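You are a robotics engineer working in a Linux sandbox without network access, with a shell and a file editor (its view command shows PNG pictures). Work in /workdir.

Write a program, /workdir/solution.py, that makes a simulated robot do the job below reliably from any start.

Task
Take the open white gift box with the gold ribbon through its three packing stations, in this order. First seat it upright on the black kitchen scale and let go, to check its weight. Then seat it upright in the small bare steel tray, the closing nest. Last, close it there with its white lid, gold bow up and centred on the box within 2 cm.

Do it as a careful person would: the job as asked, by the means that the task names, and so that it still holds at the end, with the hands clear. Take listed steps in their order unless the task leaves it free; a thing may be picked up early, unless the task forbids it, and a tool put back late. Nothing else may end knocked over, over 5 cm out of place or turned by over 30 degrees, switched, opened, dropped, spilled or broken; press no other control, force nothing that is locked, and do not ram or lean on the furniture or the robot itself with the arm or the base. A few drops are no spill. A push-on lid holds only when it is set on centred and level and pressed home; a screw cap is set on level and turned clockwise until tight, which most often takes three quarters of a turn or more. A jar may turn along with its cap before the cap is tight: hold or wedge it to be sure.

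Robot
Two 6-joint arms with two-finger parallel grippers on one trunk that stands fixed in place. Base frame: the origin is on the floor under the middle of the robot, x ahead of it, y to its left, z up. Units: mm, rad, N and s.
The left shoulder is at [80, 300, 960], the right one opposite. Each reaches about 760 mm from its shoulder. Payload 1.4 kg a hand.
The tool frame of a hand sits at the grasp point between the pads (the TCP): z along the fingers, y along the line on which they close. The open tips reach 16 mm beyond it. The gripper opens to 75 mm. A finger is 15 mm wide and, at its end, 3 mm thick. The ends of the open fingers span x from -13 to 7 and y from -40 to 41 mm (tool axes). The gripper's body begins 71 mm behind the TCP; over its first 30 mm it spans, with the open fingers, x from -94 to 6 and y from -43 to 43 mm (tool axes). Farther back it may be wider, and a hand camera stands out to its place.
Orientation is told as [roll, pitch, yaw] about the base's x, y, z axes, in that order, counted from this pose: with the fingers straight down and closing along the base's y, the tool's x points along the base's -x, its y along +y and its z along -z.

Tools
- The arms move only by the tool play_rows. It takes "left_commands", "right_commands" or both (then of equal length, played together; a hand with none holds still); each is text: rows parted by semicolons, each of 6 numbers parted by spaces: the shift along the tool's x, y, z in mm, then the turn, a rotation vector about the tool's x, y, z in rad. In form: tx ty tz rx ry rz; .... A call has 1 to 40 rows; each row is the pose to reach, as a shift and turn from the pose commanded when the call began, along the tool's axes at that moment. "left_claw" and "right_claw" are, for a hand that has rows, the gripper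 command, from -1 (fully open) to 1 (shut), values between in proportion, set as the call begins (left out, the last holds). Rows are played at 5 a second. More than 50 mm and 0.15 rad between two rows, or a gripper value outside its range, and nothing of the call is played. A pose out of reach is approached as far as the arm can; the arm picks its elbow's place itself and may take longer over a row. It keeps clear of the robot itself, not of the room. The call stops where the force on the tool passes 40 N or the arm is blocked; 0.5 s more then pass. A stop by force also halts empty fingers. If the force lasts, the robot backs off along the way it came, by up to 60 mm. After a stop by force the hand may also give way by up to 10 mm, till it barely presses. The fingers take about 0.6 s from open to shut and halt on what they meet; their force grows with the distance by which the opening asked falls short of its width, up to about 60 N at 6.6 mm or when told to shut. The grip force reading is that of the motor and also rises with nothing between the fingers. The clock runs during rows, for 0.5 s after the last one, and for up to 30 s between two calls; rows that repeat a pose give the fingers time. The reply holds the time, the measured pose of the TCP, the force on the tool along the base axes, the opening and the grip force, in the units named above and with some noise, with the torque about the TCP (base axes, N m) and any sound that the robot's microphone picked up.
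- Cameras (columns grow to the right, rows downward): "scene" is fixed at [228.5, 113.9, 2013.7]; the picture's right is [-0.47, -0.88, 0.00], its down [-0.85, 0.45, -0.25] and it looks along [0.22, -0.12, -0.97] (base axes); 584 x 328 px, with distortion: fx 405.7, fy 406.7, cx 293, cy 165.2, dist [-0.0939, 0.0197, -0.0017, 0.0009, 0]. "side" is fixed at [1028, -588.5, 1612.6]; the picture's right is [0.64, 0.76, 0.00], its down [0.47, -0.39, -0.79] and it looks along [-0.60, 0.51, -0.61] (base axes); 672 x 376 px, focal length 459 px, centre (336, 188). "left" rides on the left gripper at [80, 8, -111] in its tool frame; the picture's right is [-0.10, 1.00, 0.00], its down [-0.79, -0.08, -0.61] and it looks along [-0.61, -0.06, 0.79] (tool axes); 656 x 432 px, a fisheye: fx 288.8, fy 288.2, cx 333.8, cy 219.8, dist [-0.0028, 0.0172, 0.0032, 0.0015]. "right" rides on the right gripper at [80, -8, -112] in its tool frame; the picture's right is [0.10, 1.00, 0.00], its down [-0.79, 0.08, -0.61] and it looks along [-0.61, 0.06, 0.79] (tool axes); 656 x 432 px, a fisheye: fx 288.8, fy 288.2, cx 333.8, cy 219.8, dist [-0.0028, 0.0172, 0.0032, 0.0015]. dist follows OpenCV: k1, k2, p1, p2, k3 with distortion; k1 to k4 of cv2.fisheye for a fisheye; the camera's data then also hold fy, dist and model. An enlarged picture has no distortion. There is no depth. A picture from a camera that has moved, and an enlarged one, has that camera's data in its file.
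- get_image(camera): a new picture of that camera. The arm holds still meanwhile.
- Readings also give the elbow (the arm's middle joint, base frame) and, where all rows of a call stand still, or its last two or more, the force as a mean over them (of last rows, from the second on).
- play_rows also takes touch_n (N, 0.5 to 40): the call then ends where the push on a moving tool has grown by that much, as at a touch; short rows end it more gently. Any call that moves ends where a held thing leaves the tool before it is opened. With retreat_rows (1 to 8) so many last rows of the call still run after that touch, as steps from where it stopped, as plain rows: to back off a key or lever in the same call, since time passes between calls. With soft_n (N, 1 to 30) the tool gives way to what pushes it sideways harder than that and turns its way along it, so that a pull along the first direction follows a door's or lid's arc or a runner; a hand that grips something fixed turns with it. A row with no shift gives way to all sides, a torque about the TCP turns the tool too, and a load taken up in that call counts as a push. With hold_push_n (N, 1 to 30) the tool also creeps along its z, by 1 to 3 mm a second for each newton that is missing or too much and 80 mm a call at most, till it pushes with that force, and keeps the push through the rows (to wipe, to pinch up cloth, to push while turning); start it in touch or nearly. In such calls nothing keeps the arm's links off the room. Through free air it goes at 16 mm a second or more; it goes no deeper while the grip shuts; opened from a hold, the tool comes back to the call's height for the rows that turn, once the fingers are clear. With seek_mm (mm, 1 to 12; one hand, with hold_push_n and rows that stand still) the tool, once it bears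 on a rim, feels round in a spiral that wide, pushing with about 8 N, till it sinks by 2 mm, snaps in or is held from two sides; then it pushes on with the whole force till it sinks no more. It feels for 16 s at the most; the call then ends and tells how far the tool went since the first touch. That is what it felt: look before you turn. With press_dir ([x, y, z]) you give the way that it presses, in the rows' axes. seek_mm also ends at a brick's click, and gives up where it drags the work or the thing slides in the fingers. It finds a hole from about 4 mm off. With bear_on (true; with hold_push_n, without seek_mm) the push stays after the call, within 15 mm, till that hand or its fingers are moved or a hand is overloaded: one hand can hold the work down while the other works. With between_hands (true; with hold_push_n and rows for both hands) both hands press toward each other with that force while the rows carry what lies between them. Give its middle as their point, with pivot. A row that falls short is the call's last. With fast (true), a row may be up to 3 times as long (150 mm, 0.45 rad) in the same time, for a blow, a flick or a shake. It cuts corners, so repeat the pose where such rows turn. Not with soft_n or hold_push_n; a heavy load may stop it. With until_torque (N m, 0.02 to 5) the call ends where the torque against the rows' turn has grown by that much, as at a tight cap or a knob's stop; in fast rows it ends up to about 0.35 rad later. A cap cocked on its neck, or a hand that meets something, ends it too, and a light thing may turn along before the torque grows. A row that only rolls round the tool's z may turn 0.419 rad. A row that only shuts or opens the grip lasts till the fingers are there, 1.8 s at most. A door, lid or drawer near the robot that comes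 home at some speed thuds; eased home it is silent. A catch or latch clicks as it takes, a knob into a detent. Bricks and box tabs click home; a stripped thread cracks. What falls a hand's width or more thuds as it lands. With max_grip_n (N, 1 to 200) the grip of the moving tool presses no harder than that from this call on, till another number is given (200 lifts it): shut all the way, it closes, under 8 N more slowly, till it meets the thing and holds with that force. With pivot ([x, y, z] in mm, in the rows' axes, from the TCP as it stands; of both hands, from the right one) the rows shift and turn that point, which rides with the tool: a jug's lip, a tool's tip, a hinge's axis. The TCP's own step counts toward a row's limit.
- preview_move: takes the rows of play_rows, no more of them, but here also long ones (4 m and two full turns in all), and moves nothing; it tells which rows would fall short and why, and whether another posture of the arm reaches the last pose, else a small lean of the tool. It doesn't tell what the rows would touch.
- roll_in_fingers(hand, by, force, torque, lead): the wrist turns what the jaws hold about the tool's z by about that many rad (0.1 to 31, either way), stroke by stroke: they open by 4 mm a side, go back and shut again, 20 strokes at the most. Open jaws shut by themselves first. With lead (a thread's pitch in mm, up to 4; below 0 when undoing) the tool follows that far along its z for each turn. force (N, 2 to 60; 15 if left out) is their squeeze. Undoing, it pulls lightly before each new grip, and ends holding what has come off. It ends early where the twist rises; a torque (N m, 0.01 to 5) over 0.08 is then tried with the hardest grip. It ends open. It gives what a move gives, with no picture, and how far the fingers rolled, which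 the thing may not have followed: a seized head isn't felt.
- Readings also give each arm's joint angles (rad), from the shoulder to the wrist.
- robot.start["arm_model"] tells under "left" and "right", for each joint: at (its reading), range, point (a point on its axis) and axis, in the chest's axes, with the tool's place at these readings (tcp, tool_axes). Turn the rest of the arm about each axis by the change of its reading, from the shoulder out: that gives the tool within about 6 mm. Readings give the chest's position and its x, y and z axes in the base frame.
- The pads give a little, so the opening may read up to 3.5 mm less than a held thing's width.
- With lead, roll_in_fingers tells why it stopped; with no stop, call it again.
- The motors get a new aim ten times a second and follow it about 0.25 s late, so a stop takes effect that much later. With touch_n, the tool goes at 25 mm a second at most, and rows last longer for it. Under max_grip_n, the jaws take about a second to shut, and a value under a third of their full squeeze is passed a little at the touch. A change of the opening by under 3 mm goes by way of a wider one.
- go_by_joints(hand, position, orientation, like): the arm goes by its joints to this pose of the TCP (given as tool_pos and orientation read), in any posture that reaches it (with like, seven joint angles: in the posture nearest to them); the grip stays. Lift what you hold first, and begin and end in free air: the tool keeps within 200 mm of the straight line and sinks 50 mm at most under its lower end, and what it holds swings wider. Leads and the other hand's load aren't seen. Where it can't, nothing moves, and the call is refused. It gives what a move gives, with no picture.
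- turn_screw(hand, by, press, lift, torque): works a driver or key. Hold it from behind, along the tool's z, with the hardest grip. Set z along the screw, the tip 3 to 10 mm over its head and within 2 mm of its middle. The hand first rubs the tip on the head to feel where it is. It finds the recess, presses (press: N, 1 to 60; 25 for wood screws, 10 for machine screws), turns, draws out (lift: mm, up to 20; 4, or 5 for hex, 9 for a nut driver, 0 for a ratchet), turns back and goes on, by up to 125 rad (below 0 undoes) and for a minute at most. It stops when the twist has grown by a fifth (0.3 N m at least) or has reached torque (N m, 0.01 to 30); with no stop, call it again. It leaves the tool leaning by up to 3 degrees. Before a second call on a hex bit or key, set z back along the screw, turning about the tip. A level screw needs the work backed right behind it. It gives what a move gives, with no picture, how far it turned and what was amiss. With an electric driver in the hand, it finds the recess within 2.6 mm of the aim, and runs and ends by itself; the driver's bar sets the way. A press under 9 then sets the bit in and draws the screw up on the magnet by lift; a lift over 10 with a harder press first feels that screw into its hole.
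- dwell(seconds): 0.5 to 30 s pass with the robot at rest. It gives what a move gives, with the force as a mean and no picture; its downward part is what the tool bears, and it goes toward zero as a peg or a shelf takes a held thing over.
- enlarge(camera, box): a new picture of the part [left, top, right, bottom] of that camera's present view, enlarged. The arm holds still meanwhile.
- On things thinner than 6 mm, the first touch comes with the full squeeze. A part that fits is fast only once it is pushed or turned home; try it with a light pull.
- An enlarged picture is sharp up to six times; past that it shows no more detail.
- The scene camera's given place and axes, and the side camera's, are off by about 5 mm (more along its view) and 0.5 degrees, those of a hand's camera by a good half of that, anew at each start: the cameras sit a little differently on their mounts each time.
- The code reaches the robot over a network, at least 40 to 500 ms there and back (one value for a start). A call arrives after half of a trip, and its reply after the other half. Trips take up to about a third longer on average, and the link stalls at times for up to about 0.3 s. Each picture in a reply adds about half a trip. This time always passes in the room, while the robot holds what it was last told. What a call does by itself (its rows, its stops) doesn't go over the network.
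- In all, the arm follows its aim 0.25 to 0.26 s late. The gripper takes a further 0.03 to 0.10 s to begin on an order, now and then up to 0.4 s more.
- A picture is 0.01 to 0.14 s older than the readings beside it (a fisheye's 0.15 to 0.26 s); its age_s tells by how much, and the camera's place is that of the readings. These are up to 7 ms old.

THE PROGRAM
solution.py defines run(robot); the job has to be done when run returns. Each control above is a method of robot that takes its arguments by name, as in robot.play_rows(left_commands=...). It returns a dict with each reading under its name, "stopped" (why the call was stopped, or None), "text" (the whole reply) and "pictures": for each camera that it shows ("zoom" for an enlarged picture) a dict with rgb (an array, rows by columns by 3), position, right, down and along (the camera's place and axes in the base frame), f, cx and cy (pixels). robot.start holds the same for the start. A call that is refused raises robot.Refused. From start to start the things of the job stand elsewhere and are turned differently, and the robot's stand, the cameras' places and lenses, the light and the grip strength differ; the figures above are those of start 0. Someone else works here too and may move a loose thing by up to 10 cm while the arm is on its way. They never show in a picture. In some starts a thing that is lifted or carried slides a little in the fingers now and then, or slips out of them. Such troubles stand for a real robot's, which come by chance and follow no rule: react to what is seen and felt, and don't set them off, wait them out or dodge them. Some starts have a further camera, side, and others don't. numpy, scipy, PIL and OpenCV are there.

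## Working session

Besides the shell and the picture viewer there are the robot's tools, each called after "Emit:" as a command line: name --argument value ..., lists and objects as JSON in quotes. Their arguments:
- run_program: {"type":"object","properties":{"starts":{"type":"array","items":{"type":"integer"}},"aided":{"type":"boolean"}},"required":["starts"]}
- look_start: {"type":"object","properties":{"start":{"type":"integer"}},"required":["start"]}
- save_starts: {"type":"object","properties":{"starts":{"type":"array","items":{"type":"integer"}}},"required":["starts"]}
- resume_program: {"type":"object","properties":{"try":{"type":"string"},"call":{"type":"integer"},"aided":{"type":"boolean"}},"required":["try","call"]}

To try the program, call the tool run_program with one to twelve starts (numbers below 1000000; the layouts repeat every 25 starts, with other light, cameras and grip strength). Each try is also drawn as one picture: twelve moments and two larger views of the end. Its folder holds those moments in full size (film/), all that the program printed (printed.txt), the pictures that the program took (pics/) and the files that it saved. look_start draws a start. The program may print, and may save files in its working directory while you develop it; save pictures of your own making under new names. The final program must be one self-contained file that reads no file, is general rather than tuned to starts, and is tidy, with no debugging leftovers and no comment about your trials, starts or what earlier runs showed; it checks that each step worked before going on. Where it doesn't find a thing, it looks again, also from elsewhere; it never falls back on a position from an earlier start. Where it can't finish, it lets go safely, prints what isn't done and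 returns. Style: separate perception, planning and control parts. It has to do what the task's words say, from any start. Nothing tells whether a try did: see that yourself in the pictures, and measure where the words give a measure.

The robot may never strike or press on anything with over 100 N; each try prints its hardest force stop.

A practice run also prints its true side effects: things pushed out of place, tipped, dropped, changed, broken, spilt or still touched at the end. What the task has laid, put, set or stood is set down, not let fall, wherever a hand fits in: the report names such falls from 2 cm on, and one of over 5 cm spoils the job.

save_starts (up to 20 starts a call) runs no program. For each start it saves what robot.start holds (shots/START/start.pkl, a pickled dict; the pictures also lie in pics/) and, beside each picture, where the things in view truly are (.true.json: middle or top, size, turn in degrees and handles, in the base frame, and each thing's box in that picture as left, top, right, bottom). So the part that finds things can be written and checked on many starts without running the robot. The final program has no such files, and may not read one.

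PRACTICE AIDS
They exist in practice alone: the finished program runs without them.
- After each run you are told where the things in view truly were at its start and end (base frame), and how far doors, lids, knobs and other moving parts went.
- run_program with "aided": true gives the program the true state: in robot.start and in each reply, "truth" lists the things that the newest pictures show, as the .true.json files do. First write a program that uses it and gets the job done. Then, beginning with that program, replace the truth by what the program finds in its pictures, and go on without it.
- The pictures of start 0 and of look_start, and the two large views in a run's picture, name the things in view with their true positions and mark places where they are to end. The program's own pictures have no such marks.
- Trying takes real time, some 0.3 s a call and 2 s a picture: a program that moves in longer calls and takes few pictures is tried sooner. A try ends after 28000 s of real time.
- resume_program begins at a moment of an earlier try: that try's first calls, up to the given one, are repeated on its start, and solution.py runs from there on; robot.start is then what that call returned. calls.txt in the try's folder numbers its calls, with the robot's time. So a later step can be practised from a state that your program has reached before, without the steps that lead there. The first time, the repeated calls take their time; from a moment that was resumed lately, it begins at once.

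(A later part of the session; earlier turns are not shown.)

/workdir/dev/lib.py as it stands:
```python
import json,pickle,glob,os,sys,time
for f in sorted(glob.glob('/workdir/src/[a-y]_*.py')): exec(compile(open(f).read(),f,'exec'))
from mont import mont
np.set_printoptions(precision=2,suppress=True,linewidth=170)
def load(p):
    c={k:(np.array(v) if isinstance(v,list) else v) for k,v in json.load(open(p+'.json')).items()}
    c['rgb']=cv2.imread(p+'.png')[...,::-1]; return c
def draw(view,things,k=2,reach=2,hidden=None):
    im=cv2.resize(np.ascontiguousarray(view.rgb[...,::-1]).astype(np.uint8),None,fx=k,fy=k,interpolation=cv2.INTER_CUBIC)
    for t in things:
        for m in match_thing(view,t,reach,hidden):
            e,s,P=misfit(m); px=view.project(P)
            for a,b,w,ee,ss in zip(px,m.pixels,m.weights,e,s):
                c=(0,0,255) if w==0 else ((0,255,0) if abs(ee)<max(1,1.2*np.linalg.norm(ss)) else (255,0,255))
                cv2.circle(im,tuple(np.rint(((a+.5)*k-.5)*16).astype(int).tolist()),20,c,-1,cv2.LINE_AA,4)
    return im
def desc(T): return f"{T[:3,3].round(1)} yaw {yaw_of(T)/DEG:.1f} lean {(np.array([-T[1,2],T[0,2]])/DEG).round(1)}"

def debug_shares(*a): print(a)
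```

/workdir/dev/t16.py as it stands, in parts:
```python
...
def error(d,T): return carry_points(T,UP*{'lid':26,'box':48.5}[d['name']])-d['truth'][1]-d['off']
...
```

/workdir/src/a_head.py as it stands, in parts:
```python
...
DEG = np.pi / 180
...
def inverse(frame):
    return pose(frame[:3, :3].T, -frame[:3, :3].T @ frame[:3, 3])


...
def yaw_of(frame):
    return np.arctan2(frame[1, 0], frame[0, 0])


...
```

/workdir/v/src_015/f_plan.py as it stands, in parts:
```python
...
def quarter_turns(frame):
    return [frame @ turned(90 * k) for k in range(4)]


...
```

View /workdir/v/m.png

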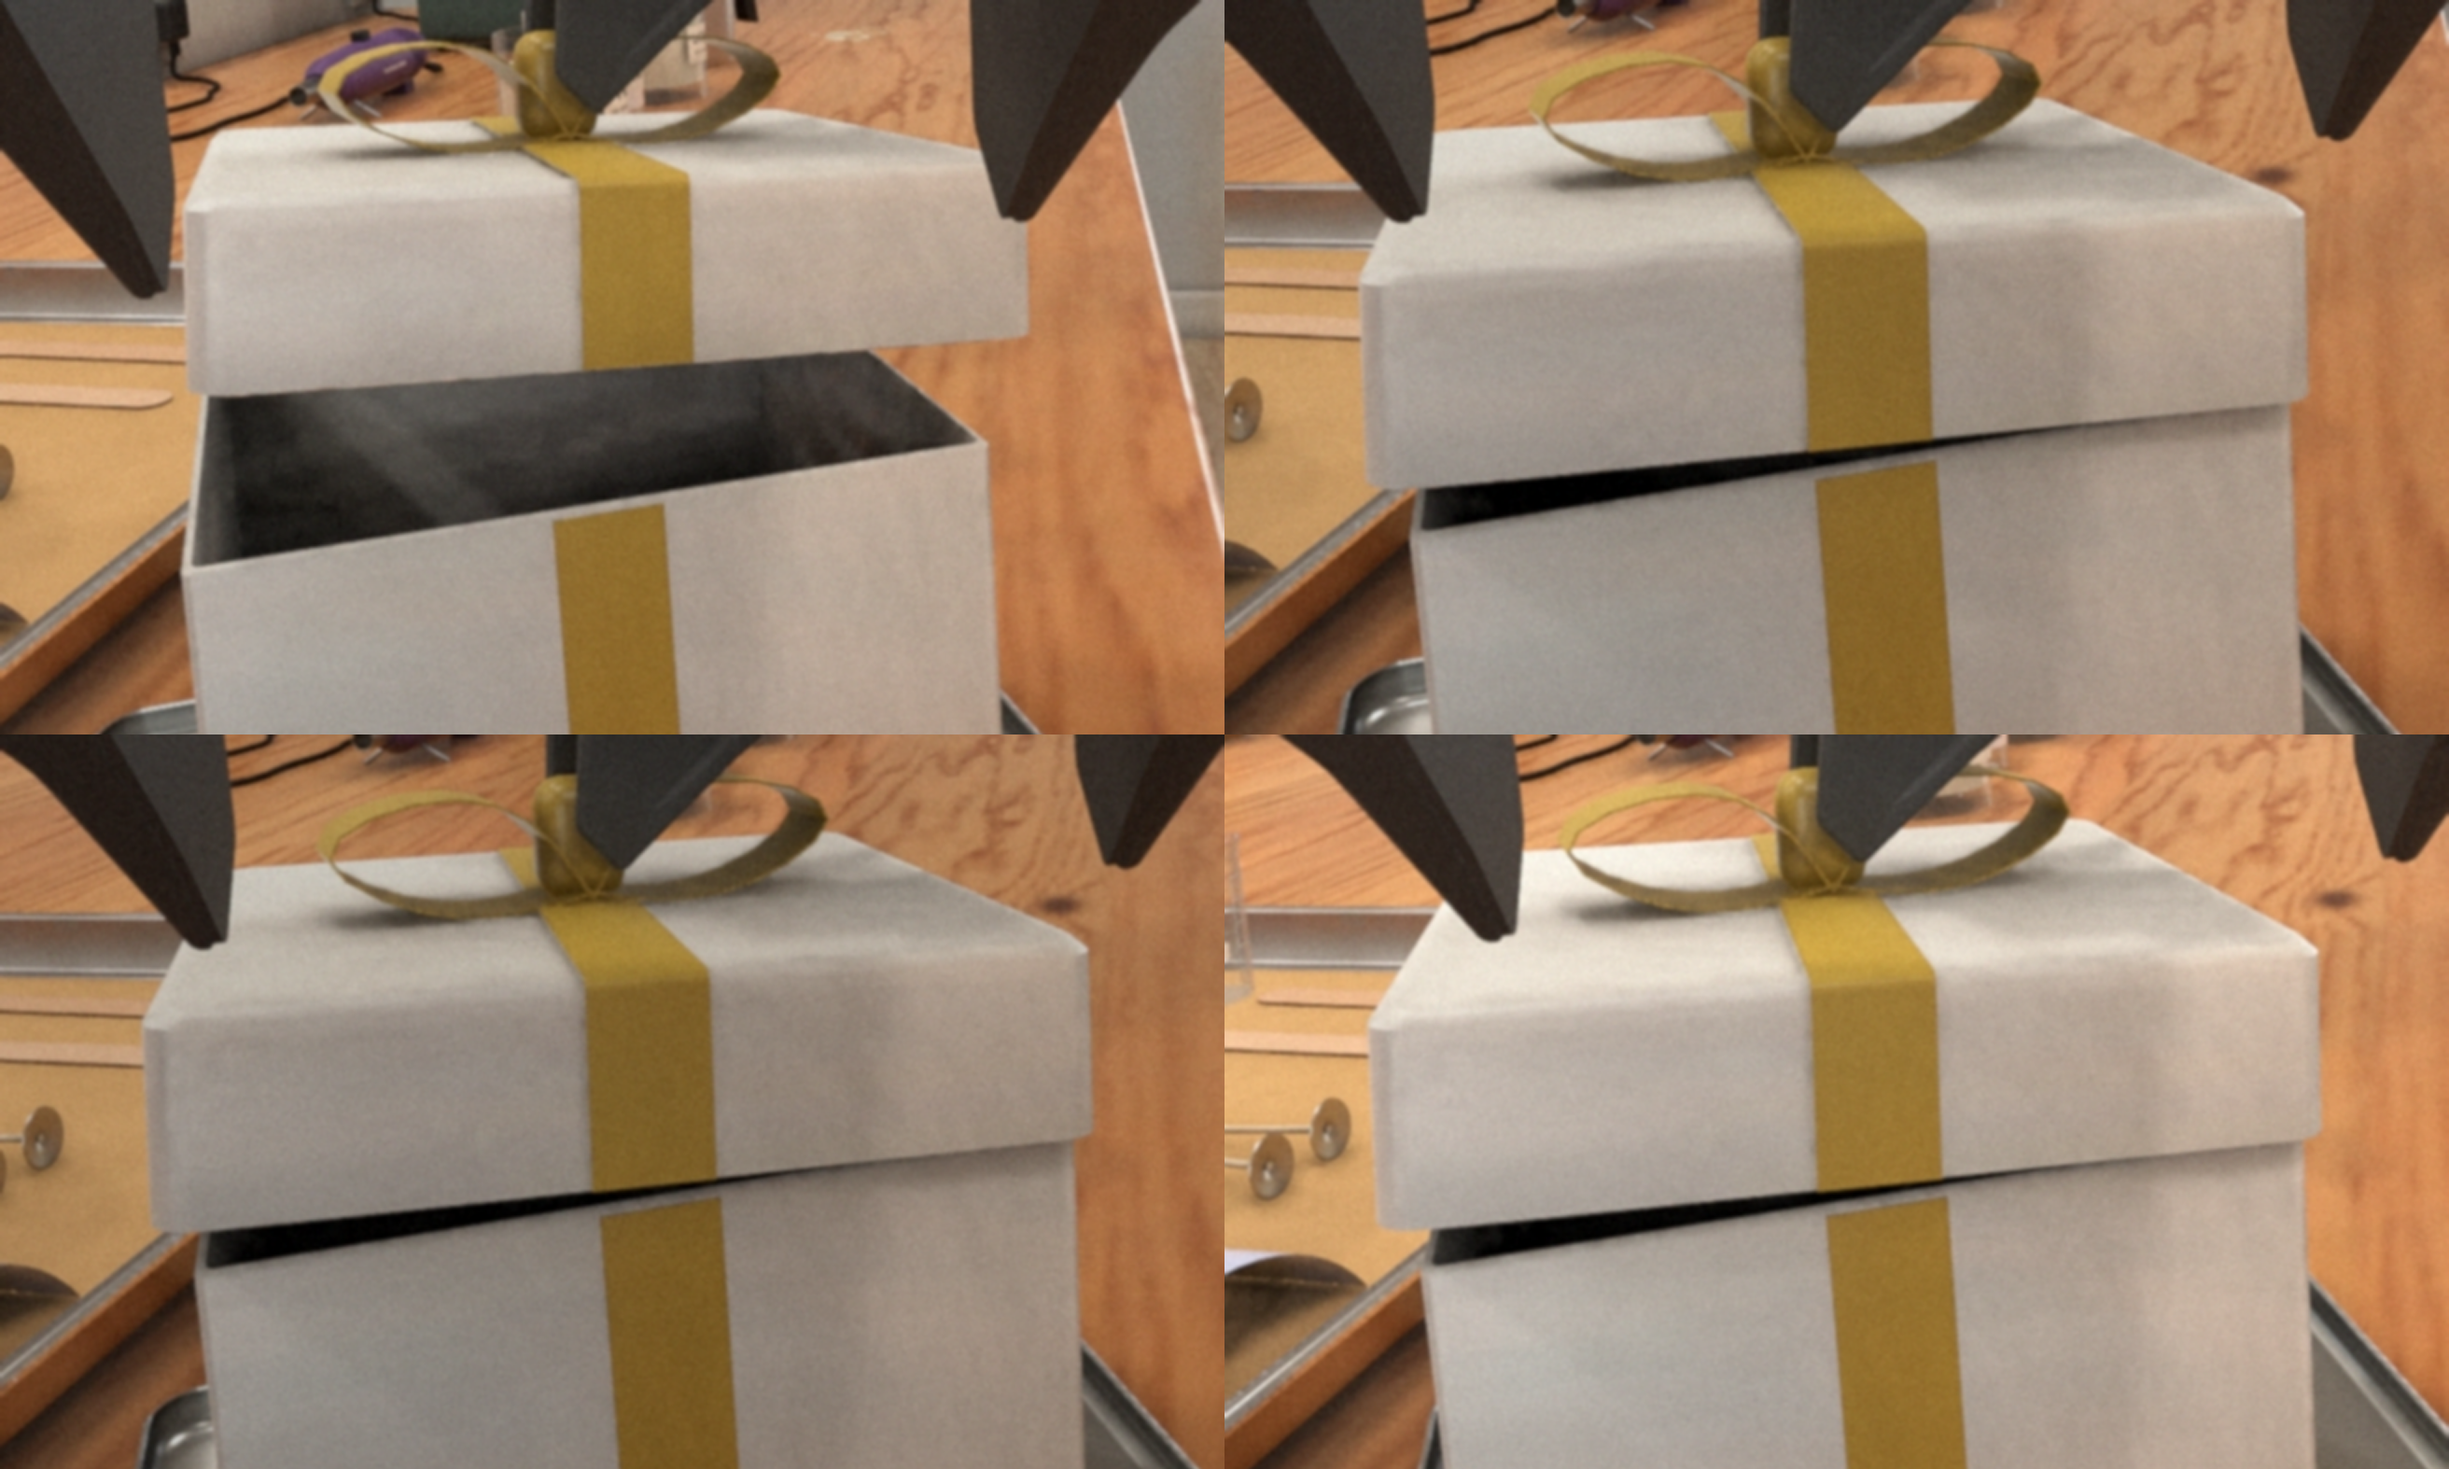

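```bash
cd /workdir; cat src/f_plan.py
```

```text
# ================================================================ planning

FINGERS_DOWN = np.diag([-1.0, 1.0, -1.0])
JOINTS = [0, 1, 3, 4, 5, 6]
STRETCHED_ELBOW = 0.3
BOX_GRIP_DEPTH = 30.0
BOW_SKEWS = (0, 12, -12, 22, -22, 32, -32, 42, -42)
HOOK_LEAN, HOOK_SLOPE, HOOK_PUSH = 4 * DEG, 0.5, 2.0


def tool_pose(position, heading, tilt):
    """Fingers tilted forward from straight down, toward heading, closing level."""
    return pose(turn(UP * heading) @ turn((0, -tilt, 0)) @ FINGERS_DOWN, position)


def backed(tool, distance, rise=0.0):
    return shifted(tool, -tool[:3, 2] * distance + UP * rise)


def between(start, end, count):
    step = difference(end, start)
    return [nudged(start, step * share) for share in np.linspace(0, 1, count + 1)[1:]]


class Chain:
    """The kinematics of one arm, for many poses at once."""

    def __init__(self, start, side):
        model = start['arm_model'][side]
        chest = pose(np.array(start['chest axes']).T, start['chest position'])
        self.zero = np.array(model['at'])[JOINTS]
        self.limits = np.array(model['range'])[JOINTS]
        self.limits[2, 0] = STRETCHED_ELBOW
        self.points = carry_points(chest, np.array(model['point'])[JOINTS])
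        self.axes = unit(np.array(model['axis'])[JOINTS] @ chest[:3, :3].T)
        axes = Rotation.from_matrix(np.array(model['tool_axes']).T).as_matrix()
        self.tool = chest @ pose(axes, model['tcp'])
        self.span = np.linalg.norm(np.diff(self.points[1:4], axis=0), axis=1).sum() - 3

    def bearing(self, positions):
        away = np.asarray(positions) - self.points[0]
        return np.arctan2(away[..., 1], away[..., 0])

    def forward(self, angles):
        """Tool poses, and each joint's place and axis, for rows of joint angles."""
        frames, places, axes = np.tile(np.eye(4), (len(angles), 1, 1)), [], []
        for point, axis, change in zip(self.points, self.axes, (angles - self.zero).T):
            places.append(frames[:, :3, :3] @ point + frames[:, :3, 3])
            axes.append(frames[:, :3, :3] @ axis)
            joint = np.tile(np.eye(4), (len(angles), 1, 1))
            joint[:, :3, :3] = turn(change[:, None] * axis)
            joint[:, :3, 3] = point - joint[:, :3, :3] @ point
            frames = frames @ joint
        return frames @ self.tool, np.stack(places, axis=1), np.stack(axes, axis=1)

    def solve(self, goals):
        """Joint angles for tool poses, and each one's margin (below 0: out of reach).

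        The margin is the least of the angles left to the joints' limits and the dm left to stretch;
        for a pose that is missed it falls further with the miss."""
        goals = np.asarray(goals)
        angles = np.tile([0, 0.3, 1.5, 0.8, np.pi / 2, 0], (len(goals), 1))
        angles[:, 0] = self.bearing(goals[:, :3, 3]) * self.axes[0, 2]
        for _ in range(25):
            tools, places, axes = self.forward(angles)
            twist = turn_vector(goals[:, :3, :3] @ tools[:, :3, :3].transpose(0, 2, 1))
            error = np.c_[goals[:, :3, 3] - tools[:, :3, 3], 200 * twist]
            slopes = np.dstack([np.cross(axes, tools[:, None, :3, 3] - places), 200 * axes])
            steps = np.linalg.solve(slopes @ slopes.transpose(0, 2, 1) + 50 * np.eye(6),
                                    slopes @ error[..., None])[..., 0]
            angles += steps * 0.4 / np.maximum(np.abs(steps).max(axis=1, keepdims=True), 0.4)
            angles = np.clip(angles, self.limits[:, 0] - 0.15, self.limits[:, 1] + 0.15)
        margins = np.minimum(angles - self.limits[:, 0], self.limits[:, 1] - angles).min(axis=1)
        margins = np.minimum(margins, (self.span - np.linalg.norm(places[:, 3] - places[:, 1], axis=1)) / 100)
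        miss = np.linalg.norm(error, axis=1)
        return angles, np.where(miss < 1, margins, np.minimum(margins, 0) - miss / 100)

    def toward(self, tool, shift):
        """The tool shifted by as much of shift as the arm can reach."""
        options = [shifted(tool, shift * share) for share in np.linspace(0, 1, 7)]
        return options[max(np.flatnonzero(self.solve(options)[1] > 0), default=0)]

    def within_reach(self, tools):
        """The tool poses, drawn toward the shoulder where a little of that helps, and the least margin."""
        options = [[shifted(tool, -turn(UP * self.bearing(tool[:3, 3]))[:, 0] * pull) for pull in range(0, 25, 3)]
                   for tool in tools]
        margins = self.solve(np.concatenate(options))[1].reshape(len(tools), -1)
        choices = np.argmax(margins > -0.02, axis=1)
        return [row[k] for row, k in zip(options, choices)], margins[np.arange(len(tools)), choices].min()

    def link_solids(self, angles):
        places = self.forward(np.array([angles]))[1][0]
        return [link_solid(places[a], places[b], radius)
                for a, b, radius in ((1, 2, 40), (2, 3, 38), (3, 4, 38), (4, 5, 34))]

    def raised(self, tool, z):
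        """The tool at least at height z, tilted forward as far as the arm needs to get there."""
        high = shifted(tool, UP * max(z - tool[2, 3], 0))
        across = turn(UP * self.bearing(tool[:3, 3]))[:, 1]
        options = [nudged(high, np.r_[0, 0, 0, -across * tilt * DEG]) for tilt in range(0, 41, 5)]
        return options[np.argmax(np.minimum(self.solve(options)[1], 0.12))]

    def rest_pose(self):
        """Drawn in and turned outward, clear of the bench and of the view from above."""
        heading = np.sign(self.points[0, 1]) * 35 * DEG
        position = self.points[0] + 210 * turn(UP * heading)[:, 0]
        return tool_pose((*position[:2], BENCH_Z + 180), heading, 25 * DEG)

    def search_poses(self):
        """Raised poses whose camera looks over this arm's side of the bench and over its middle."""
        headings = np.sign(self.points[0, 1]) * np.array([15, -35]) * DEG
        return [tool_pose((*(self.points[0] + 290 * turn(UP * heading)[:, 0])[:2], BENCH_Z + 250),
                          heading, 35 * DEG) for heading in headings]


# A way to move a thing: the arm that does it, the tool's pose in the thing's frame, the turn that
# the closing fingers give the thing, its goal, the corner that goes down first, and the height at
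# which its foot travels.
Plan = namedtuple('Plan', 'arm grasp skew goal corner lift_z margin merit')


def box_grasps():
    """Pinches on the middle of a wall, the fingers leaning along it and clear of the next wall."""
    for tilt in np.arange(35, 61, 5) * DEG:
        depth = min(BOX_GRIP_DEPTH, BOX_HALF / np.tan(tilt) - 7 / np.sin(tilt) - 10)
        for out in SIDES:
            spot = out * (BOX_HALF - BOX_WALL / 2) + UP * (BOX_HEIGHT - depth)
            for heading in np.arctan2(out[1], out[0]) + np.array([-90, 90]) * DEG:
                yield tool_pose(spot, heading, tilt)


def bow_grasps():
    """Pinches across the bow's knot, with the fingertips just clear of the lid."""
    for tilt in np.arange(25, 56, 5) * DEG:
        tips_below = 16 * np.cos(tilt) + 7 * np.sin(tilt)
        for heading in (BOW_TURN, BOW_TURN + np.pi):
            spot = UP * (LID_SKIRT + 2 + tips_below) - turn(UP * heading)[:, 0] * 5
            yield tool_pose(spot, heading, tilt)


def turned(degrees):
    return upright(0, 0, 0, degrees * DEG)


def quarter_turns(frame):
    return [frame @ turned(90 * k) for k in range(4)]


def lifted(frame, z):
    return upright(*frame[:2, 3], z, yaw_of(frame))


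def travel_height(name, start, goal, lowest, obstacles):
    """The least height for the thing's foot, from lowest up, that clears the things on its way."""
    for z in lowest + np.arange(0, 150, 15):
        way = between(lifted(start, z), lifted(goal, z), 6)
        if clearance([s for frame in way for s in thing_solids(name, frame)], obstacles) > 20:
            break
    return z


def leading_corner(name, seat, shoulder):
    """The lid goes down with the corner nearest to the shoulder first; the box goes down level."""
    return np.sign(carry_points(inverse(seat), shoulder)) * (1, 1, 0) * (name == 'lid')


def over_seat(seat, corner, height):
    """A thing's pose on its way down, at a height above its seat.

    The leading corner dips outside the box's rim and drifts inward, so that the two sides of the
    skirt next to it catch the box and centre it. Once all four sides overlap, the lid levels out."""
    caught = LID_OVERLAP - 2
    share = ramp(height, 6, caught)
    drift = HOOK_SLOPE * (max(height, caught) - LID_OVERLAP) - HOOK_PUSH
    return seat @ pose(turn(np.cross(UP, corner) * HOOK_LEAN * share), corner * drift * share + UP * height)


def plan_transfer(arm, name, place, skew, goals, lift_z, obstacles):
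    """The arm's best plan to reach a thing at its place and take it to one of the goals, or None."""
    def faces_away(tool):
        heading = np.arctan2(tool[1, 2], tool[0, 2])
        return abs(wrap(heading - arm.chain.bearing(tool[:3, 3]))) < 85 * DEG and abs(heading) < 105 * DEG

    start, ways, routes = place @ skew, [], []
    for grasp in box_grasps() if name == 'box' else bow_grasps():
        for goal in goals:
            if faces_away(start @ grasp) and faces_away(goal @ grasp):
                corner = leading_corner(name, goal, arm.chain.points[0])
                passed = (start, lifted(start, lift_z), over_seat(goal, corner, lift_z - goal[2, 3]),
                          shifted(goal, UP * 20), goal)
                ways.append((grasp, skew, goal, corner, lift_z))
                routes.append([frame @ grasp for frame in passed]
                              + [backed(end @ grasp, 70) for end in (start, goal)])
    options = []
    for way, route, margin in zip(ways, routes, arm.margins(routes) if routes else []):
        tilt, swing = np.arccos(-way[0][2, 2]), np.linalg.norm(difference(way[2], start)[3:])
        merit = min(margin, 0.42) - 0.5 * abs(tilt - 43 * DEG) - 0.03 * swing
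        if margin > -0.03:
            options.append((Plan(arm, *way, margin, merit), route))
    for plan, route in sorted(options, key=lambda option: -option[0].merit):
        if clearance([s for tool in route for s in hand_solids(tool)], obstacles + [BENCH_SOLID]) > 12:
            return plan
    return None


def plan_moves(arms, name, start, seat, twists, lift_z, obstacles):
    """Plans for a transfer, best first.

    Where reach is short, the bow is gripped askew, or the thing is set down with one of the twists."""
    plans = []
    for skew, twist, arm in product(BOW_SKEWS if name == 'lid' else (0,), twists, arms):
        plan = plan_transfer(arm, name, start, turned(skew), quarter_turns(seat @ turned(twist)),
                             lift_z, obstacles)
        if plan is not None:
            plans.append((round(max(0.2 - plan.margin, 0) * 20), abs(skew + twist), -plan.merit, plan))
    return [ranked[-1] for ranked in sorted(plans, key=lambda ranked: ranked[:3])]


def plan_lookout(chain, mount, spot, busy, obstacles, scene_eye):
    """A tool pose whose camera sees the spot from the side, out of the busy arm's way."""
    ring = np.array([spot + 95 * turn(UP * a)[:, 0] + UP * z
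                     for a in np.arange(12) * 30 * DEG for z in (-50, 50)])
    options = []
    for bearing in np.arange(-180, 180, 12) * DEG:
        for distance in (300, 340, 390, 440, 500, 560):
            eye = spot - turn(UP * bearing)[:, 0] * distance
            eye[2] = BENCH_Z + 205
            for glance in (-20 * DEG, 0, 20 * DEG):
                tool = tool_pose((0, 0, 0), bearing + glance, 48 * DEG)
                tool[:3, 3] = eye - tool[:3, :3] @ mount[:3, 3]
                if tool[0, 3] < spot[0] + 20 and eye[0] > 200:
                    options.append((tool, eye, distance / 500 + abs(glance) / 4))
    best, best_cost = None, np.inf
    for (tool, eye, cost), angles, margin in zip(options, *chain.solve([o[0] for o in options])):
        cost += max(0.3 - margin, 0)
        if margin < 0.1 or cost > best_cost:
            continue
        solids = hand_solids(tool) + finger_solids(tool, 75) + chain.link_solids(angles)
        cost += behind(busy, eye, ring, 5).mean() + 2 * behind(solids, scene_eye, ring, 10).mean()
        if cost < best_cost and clearance(solids, obstacles) > 40:
            gap = clearance(solids, busy)
            cost += max(110 - gap, 0) / 200
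            if gap > 55 and cost < best_cost:
                best, best_cost = tool, cost
    return best
```

```bash
cd /workdir; cat src/g_control.py
```

```text
# ================================================================ control

OPEN, SHUT = -1.0, 1.0
MOST_ROWS, MOST_SHORTFALL, HOPELESS_MARGIN = 40, 35.0, -0.24
WIND_UP = np.array([0.016, 0.0, 0.02, 0.02, 0.035, 0.025])


class Arm:
    """One arm. Its readings are corrected by what the cameras last showed of its true pose."""

    def __init__(self, robot, side):
        self.robot, self.side = robot, side
        self.chain = Chain(robot.start, side)
        self.shift, self.twist = np.zeros(3), np.eye(3)
        self.claw = OPEN
        self.read(robot.start)
        self.command = self.reading
        self.mount = inverse(self.reading) @ camera_pose(robot.start['pictures'][side])

    def read(self, reply):
        angles = Rotation.from_euler('xyz', reply[f'{self.side}_orientation'])
        self.reading = pose(angles.as_matrix() @ FINGERS_DOWN, reply[f'{self.side}_tool_pos'])
        self.angles = np.array(reply[f'{self.side}_joint angles'])[JOINTS]
        self.opening = reply[f'{self.side}_width']
        self.solids = self.find_solids()

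    def corrected(self, reading):
        return pose(reading[:3, :3] @ self.twist, reading[:3, 3] + self.shift)

    def as_read(self, tool):
        return pose(tool[:3, :3] @ self.twist.T, tool[:3, 3] - self.shift)

    @property
    def tool(self):
        return self.corrected(self.reading)

    def learn(self, tool):
        """Take tool as the true pose that goes with the present reading."""
        self.shift = tool[:3, 3] - self.reading[:3, 3]
        self.twist = self.reading[:3, :3].T @ tool[:3, :3]
        self.solids = self.find_solids()

    def find_solids(self):
        return hand_solids(self.tool) + finger_solids(self.tool, self.opening) \
            + [s._replace(frame=shifted(s.frame, self.shift))
               for s in self.chain.link_solids(self.angles)]

    def margins(self, routes):
        """The tightest margin of reach along each of several equally long lists of tool poses."""
        commands = [self.as_read(tool) for route in routes for tool in route]
        return self.chain.solve(commands)[1].reshape(len(routes), -1).min(axis=1)

    def play(self, commands, **options):
        """Command the poses, one row each. Tells whether the arm could reach them all."""
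        commands, margin = self.chain.within_reach(commands)
        if margin < HOPELESS_MARGIN:
            raise Trouble(f'the {self.side} arm would not reach its goal')
        for first in range(0, len(commands), MOST_ROWS):
            batch = commands[first:first + MOST_ROWS]
            steps = [inverse(self.command) @ command for command in batch]
            rows = ';'.join(' '.join(f'{v:.4f}' for v in (*step[:3, 3], *turn_vector(step[:3, :3])))
                            for step in steps)
            try:
                reply = self.robot.play_rows(**{f'{self.side}_commands': rows,
                                                f'{self.side}_claw': self.claw}, **options)
            except self.robot.Refused as refusal:
                raise Trouble(f'a move of the {self.side} arm was refused: {refusal}') from None
            self.read(reply)
            short = 'out of reach' in reply['text']
            self.command = self.reading if short or reply['stopped'] else batch[-1]
            debug_play(self)
            if reply['stopped']:
                raise Trouble(f'the {self.side} arm was stopped: {reply["stopped"]}')
            if short:
                if np.linalg.norm(difference(commands[-1], self.reading)[:3]) > MOST_SHORTFALL:
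                    raise Trouble(f'the {self.side} arm cannot reach its goal')
                return False
        return True

    def glide(self, commands, speed):
        """Command straight lines through the poses, at speed (mm/s) with soft starts and stops."""
        rows, start = [], self.command
        for end in commands:
            step = difference(end, start)
            length = max(np.linalg.norm(step[:3]), 260 * np.linalg.norm(step[3:]))
            count = int(np.ceil(length * 5 / speed + 0.01))
            share = np.linspace(0, 1, count + 1)[1:]
            rows += [nudged(start, step * s) for s in share - 0.04 * np.sin(2 * np.pi * share)]
            start = end
        return self.play(rows)

    def move(self, *tools, speed=90):
        self.glide([self.as_read(tool) for tool in tools], speed)

    def follow(self, tools):
        """Pass through the tool poses, one row each, keeping whatever lag the joints have."""
        lag = difference(self.command, self.reading)
        self.play([nudged(self.as_read(tool), lag) for tool in tools])

    def rise(self, distance):
        """Go straight up until the reading has risen by the distance."""
        goal_z = self.reading[2, 3] + distance
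        for _ in range(3):
            left = goal_z - self.reading[2, 3]
            if left > 4:
                self.glide([self.chain.toward(self.command, UP * (left + 6))], 60)

    def hoist(self, *tools, speed):
        """Move, aiming higher by as much as the arm hangs below its command now."""
        sag = max(self.command[2, 3] - self.reading[2, 3], 0)
        self.glide([self.chain.toward(self.as_read(tool), UP * sag) for tool in tools], speed)

    def settle(self, tool):
        """Work against the joints' friction until the reading is close to the tool pose."""
        goal = self.as_read(tool)
        for _ in range(6):
            step = difference(goal, self.reading)
            command = nudged(self.command, step)
            close = np.abs(step[:3]).max() < 1.5 and np.linalg.norm(step[3:]) < 1 * DEG
            if close or np.linalg.norm(difference(command, goal)[:3]) > 24:
                break
            self.glide([command], 40)

    def relax(self):
        """Stop pressing: command the pose that the arm has."""
        self.glide([self.reading], 30)

    def grip(self, claw, rows, **options):
        self.claw = claw
        self.play([self.command] * rows, **options)

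    def rest(self):
        """Rise clear of the things, then draw in; by the joints if the straight way fails."""
        goal = self.chain.rest_pose()
        if np.linalg.norm(difference(goal, self.reading)[:3]) < 20:
            return
        try:
            if self.reading[2, 3] < goal[2, 3] - 10:
                self.glide([self.chain.raised(self.reading, goal[2, 3])], 120)
            self.glide([goal], 150)
        except Trouble:
            if self.reading[2, 3] < BENCH_Z + 110:
                raise
            self.swing(goal)

    def swing(self, goal):
        orientation = Rotation.from_matrix(goal[:3, :3] @ FINGERS_DOWN).as_euler('xyz')
        try:
            self.read(self.robot.go_by_joints(hand=self.side, position=goal[:3, 3].tolist(),
                                              orientation=orientation.tolist()))
        except self.robot.Refused as refusal:
            raise Trouble(f'the {self.side} arm cannot draw in: {refusal}') from None
        self.command = self.reading


class Easing:
    """Moves of an arm down a line onto much the same pose, each from the same side in every joint.

    Friction then leaves much the same lag each time, so the mean lag so far is allowed for."""

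    def __init__(self, arm, line):
        self.arm, self.line, self.sides, self.lags = arm, line, None, []

    def go(self, tool):
        arm, chain = self.arm, self.arm.chain
        lag = np.mean(self.lags[-4:], axis=0) if self.lags else np.r_[-UP * 8, 0, 0, 0]
        command = nudged(arm.as_read(tool), -lag)
        high = chain.toward(command, self.line * 26)
        low_angles, high_angles = chain.solve([command, high])[0]
        travel = high_angles - low_angles
        if self.sides is None:
            self.sides = np.where(travel > 0.002, 1, -1)
        extra = self.sides * np.maximum(WIND_UP - np.abs(travel), 0)
        plain, wound = chain.forward(np.array([high_angles, high_angles + extra]))[0]
        if arm.glide([wound @ inverse(plain) @ high, command], 45):
            self.lags.append(difference(arm.reading, arm.command))
        else:
            arm.glide([command], 45)
```

```bash
cd /workdir; python3 - <<'E'
import sys; sys.path.insert(0,'dev')
from t16 import *
D=[d for d in pickle.load(open('v/tracks.pkl','rb')) if d['name']=='lid' and d['near'] and d['truth'] and d['off'] is not None and d['run'][:3] in('013','014','015')]
def rel(d):
    r=inverse(d['old'][1])@d['old'][0]; return min(quarter_turns(r),key=lambda o:abs(yaw_of(o)))
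rows=[]
for a,b in zip(D,D[1:]):
    if a['run']==b['run'] and b['n']-a['n']==3:
        ra,rb=rel(a),rel(b); ha,hb=ra[2,3]-71,rb[2,3]-71
        if 38<ha<55 and hb<35 and np.linalg.norm(error(a,a['old'][0]))<2.5:
            c=-np.sign(ra[2,:2])  # low corner
            hand=c[0]*c[1]
            la=-ra[2,:2]*c/DEG
            off=ra[:2,3]*c-(0.5*(ha-26)-2)
            rows.append((hb<19,yaw_of(ra)/DEG,yaw_of(ra)/DEG*hand,yaw_of(rb)/DEG,la.min(),la.max(),off.min(),off.max(),hb,(rb[:2,3]*c).min(),(rb[:2,3]*c).max(),a['run']))
X=np.array([r[:-1] for r in rows],float); ok=X[:,0]>0
print(len(X),ok.mean())
for k,name in ((1,'yaw hover'),(2,'yaw*hand'),(3,'yaw after'),(4,'lean min'),(5,'lean max'),(6,'off min'),(7,'off max')):
    q=np.percentile(X[:,k],[0,20,40,60,80,100]); print(name,q,[round(ok[(X[:,k]>=q[i])&(X[:,k]<=q[i+1])].mean(),2) for i in range(5)])
y=abs(X[:,1]); q=np.percentile(y,[0,20,40,60,80,100]); print('abs yaw',q,[round(ok[(y>=q[i])&(y<=q[i+1])].mean(),2) for i in range(5)])
from collections import defaultdict
S=defaultdict(list)
for r in rows: S[r[-1]].append(r[0])
print({k:f'{sum(v)}/{len(v)}' for k,v in S.items()})
print('blocked heights',np.sort(X[~ok,8]).round(0))
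E
```

```text
200 0.725
yaw hover [-0.67 -0.28 -0.18 -0.07  0.04  0.6 ] [np.float64(0.72), np.float64(0.68), np.float64(0.75), np.float64(0.78), np.float64(0.7)]
yaw*hand [-0.67 -0.28 -0.18 -0.09  0.03  0.44] [np.float64(0.75), np.float64(0.65), np.float64(0.75), np.float64(0.75), np.float64(0.72)]
yaw after [-1.46 -0.54 -0.28 -0.05  0.34  2.35] [np.float64(0.7), np.float64(0.72), np.float64(0.62), np.float64(0.72), np.float64(0.85)]
lean min [1.47 3.02 3.73 3.92 4.43 5.24] [np.float64(0.72), np.float64(0.65), np.float64(0.68), np.float64(0.8), np.float64(0.78)]
lean max [1.76 3.2  3.99 4.15 4.84 5.69] [np.float64(0.75), np.float64(0.57), np.float64(0.78), np.float64(0.72), np.float64(0.8)]
off min [-11.26  -1.27  -0.52   0.46   2.04   5.01] [np.float64(0.68), np.float64(0.7), np.float64(0.78), np.float64(0.75), np.float64(0.72)]
off max [-10.87  -0.38   0.37   1.21   2.74   6.46] [np.float64(0.65), np.float64(0.78), np.float64(0.7), np.float64(0.75), np.float64(0.75)]
abs yaw [0.   0.06 0.13 0.2  0.29 0.67] [np.float64(0.78), np.float64(0.75), np.float64(0.78), np.float64(0.6), np.float64(0.72)]
{'013_start11': '0/1', '013_start12': '0/1', '013_start13': '0/1', '013_start16': '0/7', '013_start9': '0/1', '014_start11': '17/20', '014_start12': '10/12', '014_start13': '19/22', '014_start16': '26/41', '014_start18': '17/21', '014_start19': '17/19', '014_start9': '14/20', '015_start0': '1/1', '015_start11': '1/1', '015_start14': '1/1', '015_start16': '1/1', '015_start18': '3/5', '015_start19': '10/10', '015_start2': '1/1', '015_start20': '1/7', '015_start21': '1/1', '015_start22': '2/3', '015_start23': '2/2', '015_start24': '1/1'}
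blocked heights [19. 21. 21. 23. 23. 24. 25. 25. 25. 25. 26. 26. 26. 26. 26. 26. 26. 26. 26. 26. 27. 27. 27. 27. 27. 27. 27. 27. 27. 28. 28. 28. 28. 28. 28. 29. 29. 29. 29. 29. 29. 30.
 30. 31. 31. 32. 32. 32. 33. 33. 33. 34. 34. 35. 35.]
```

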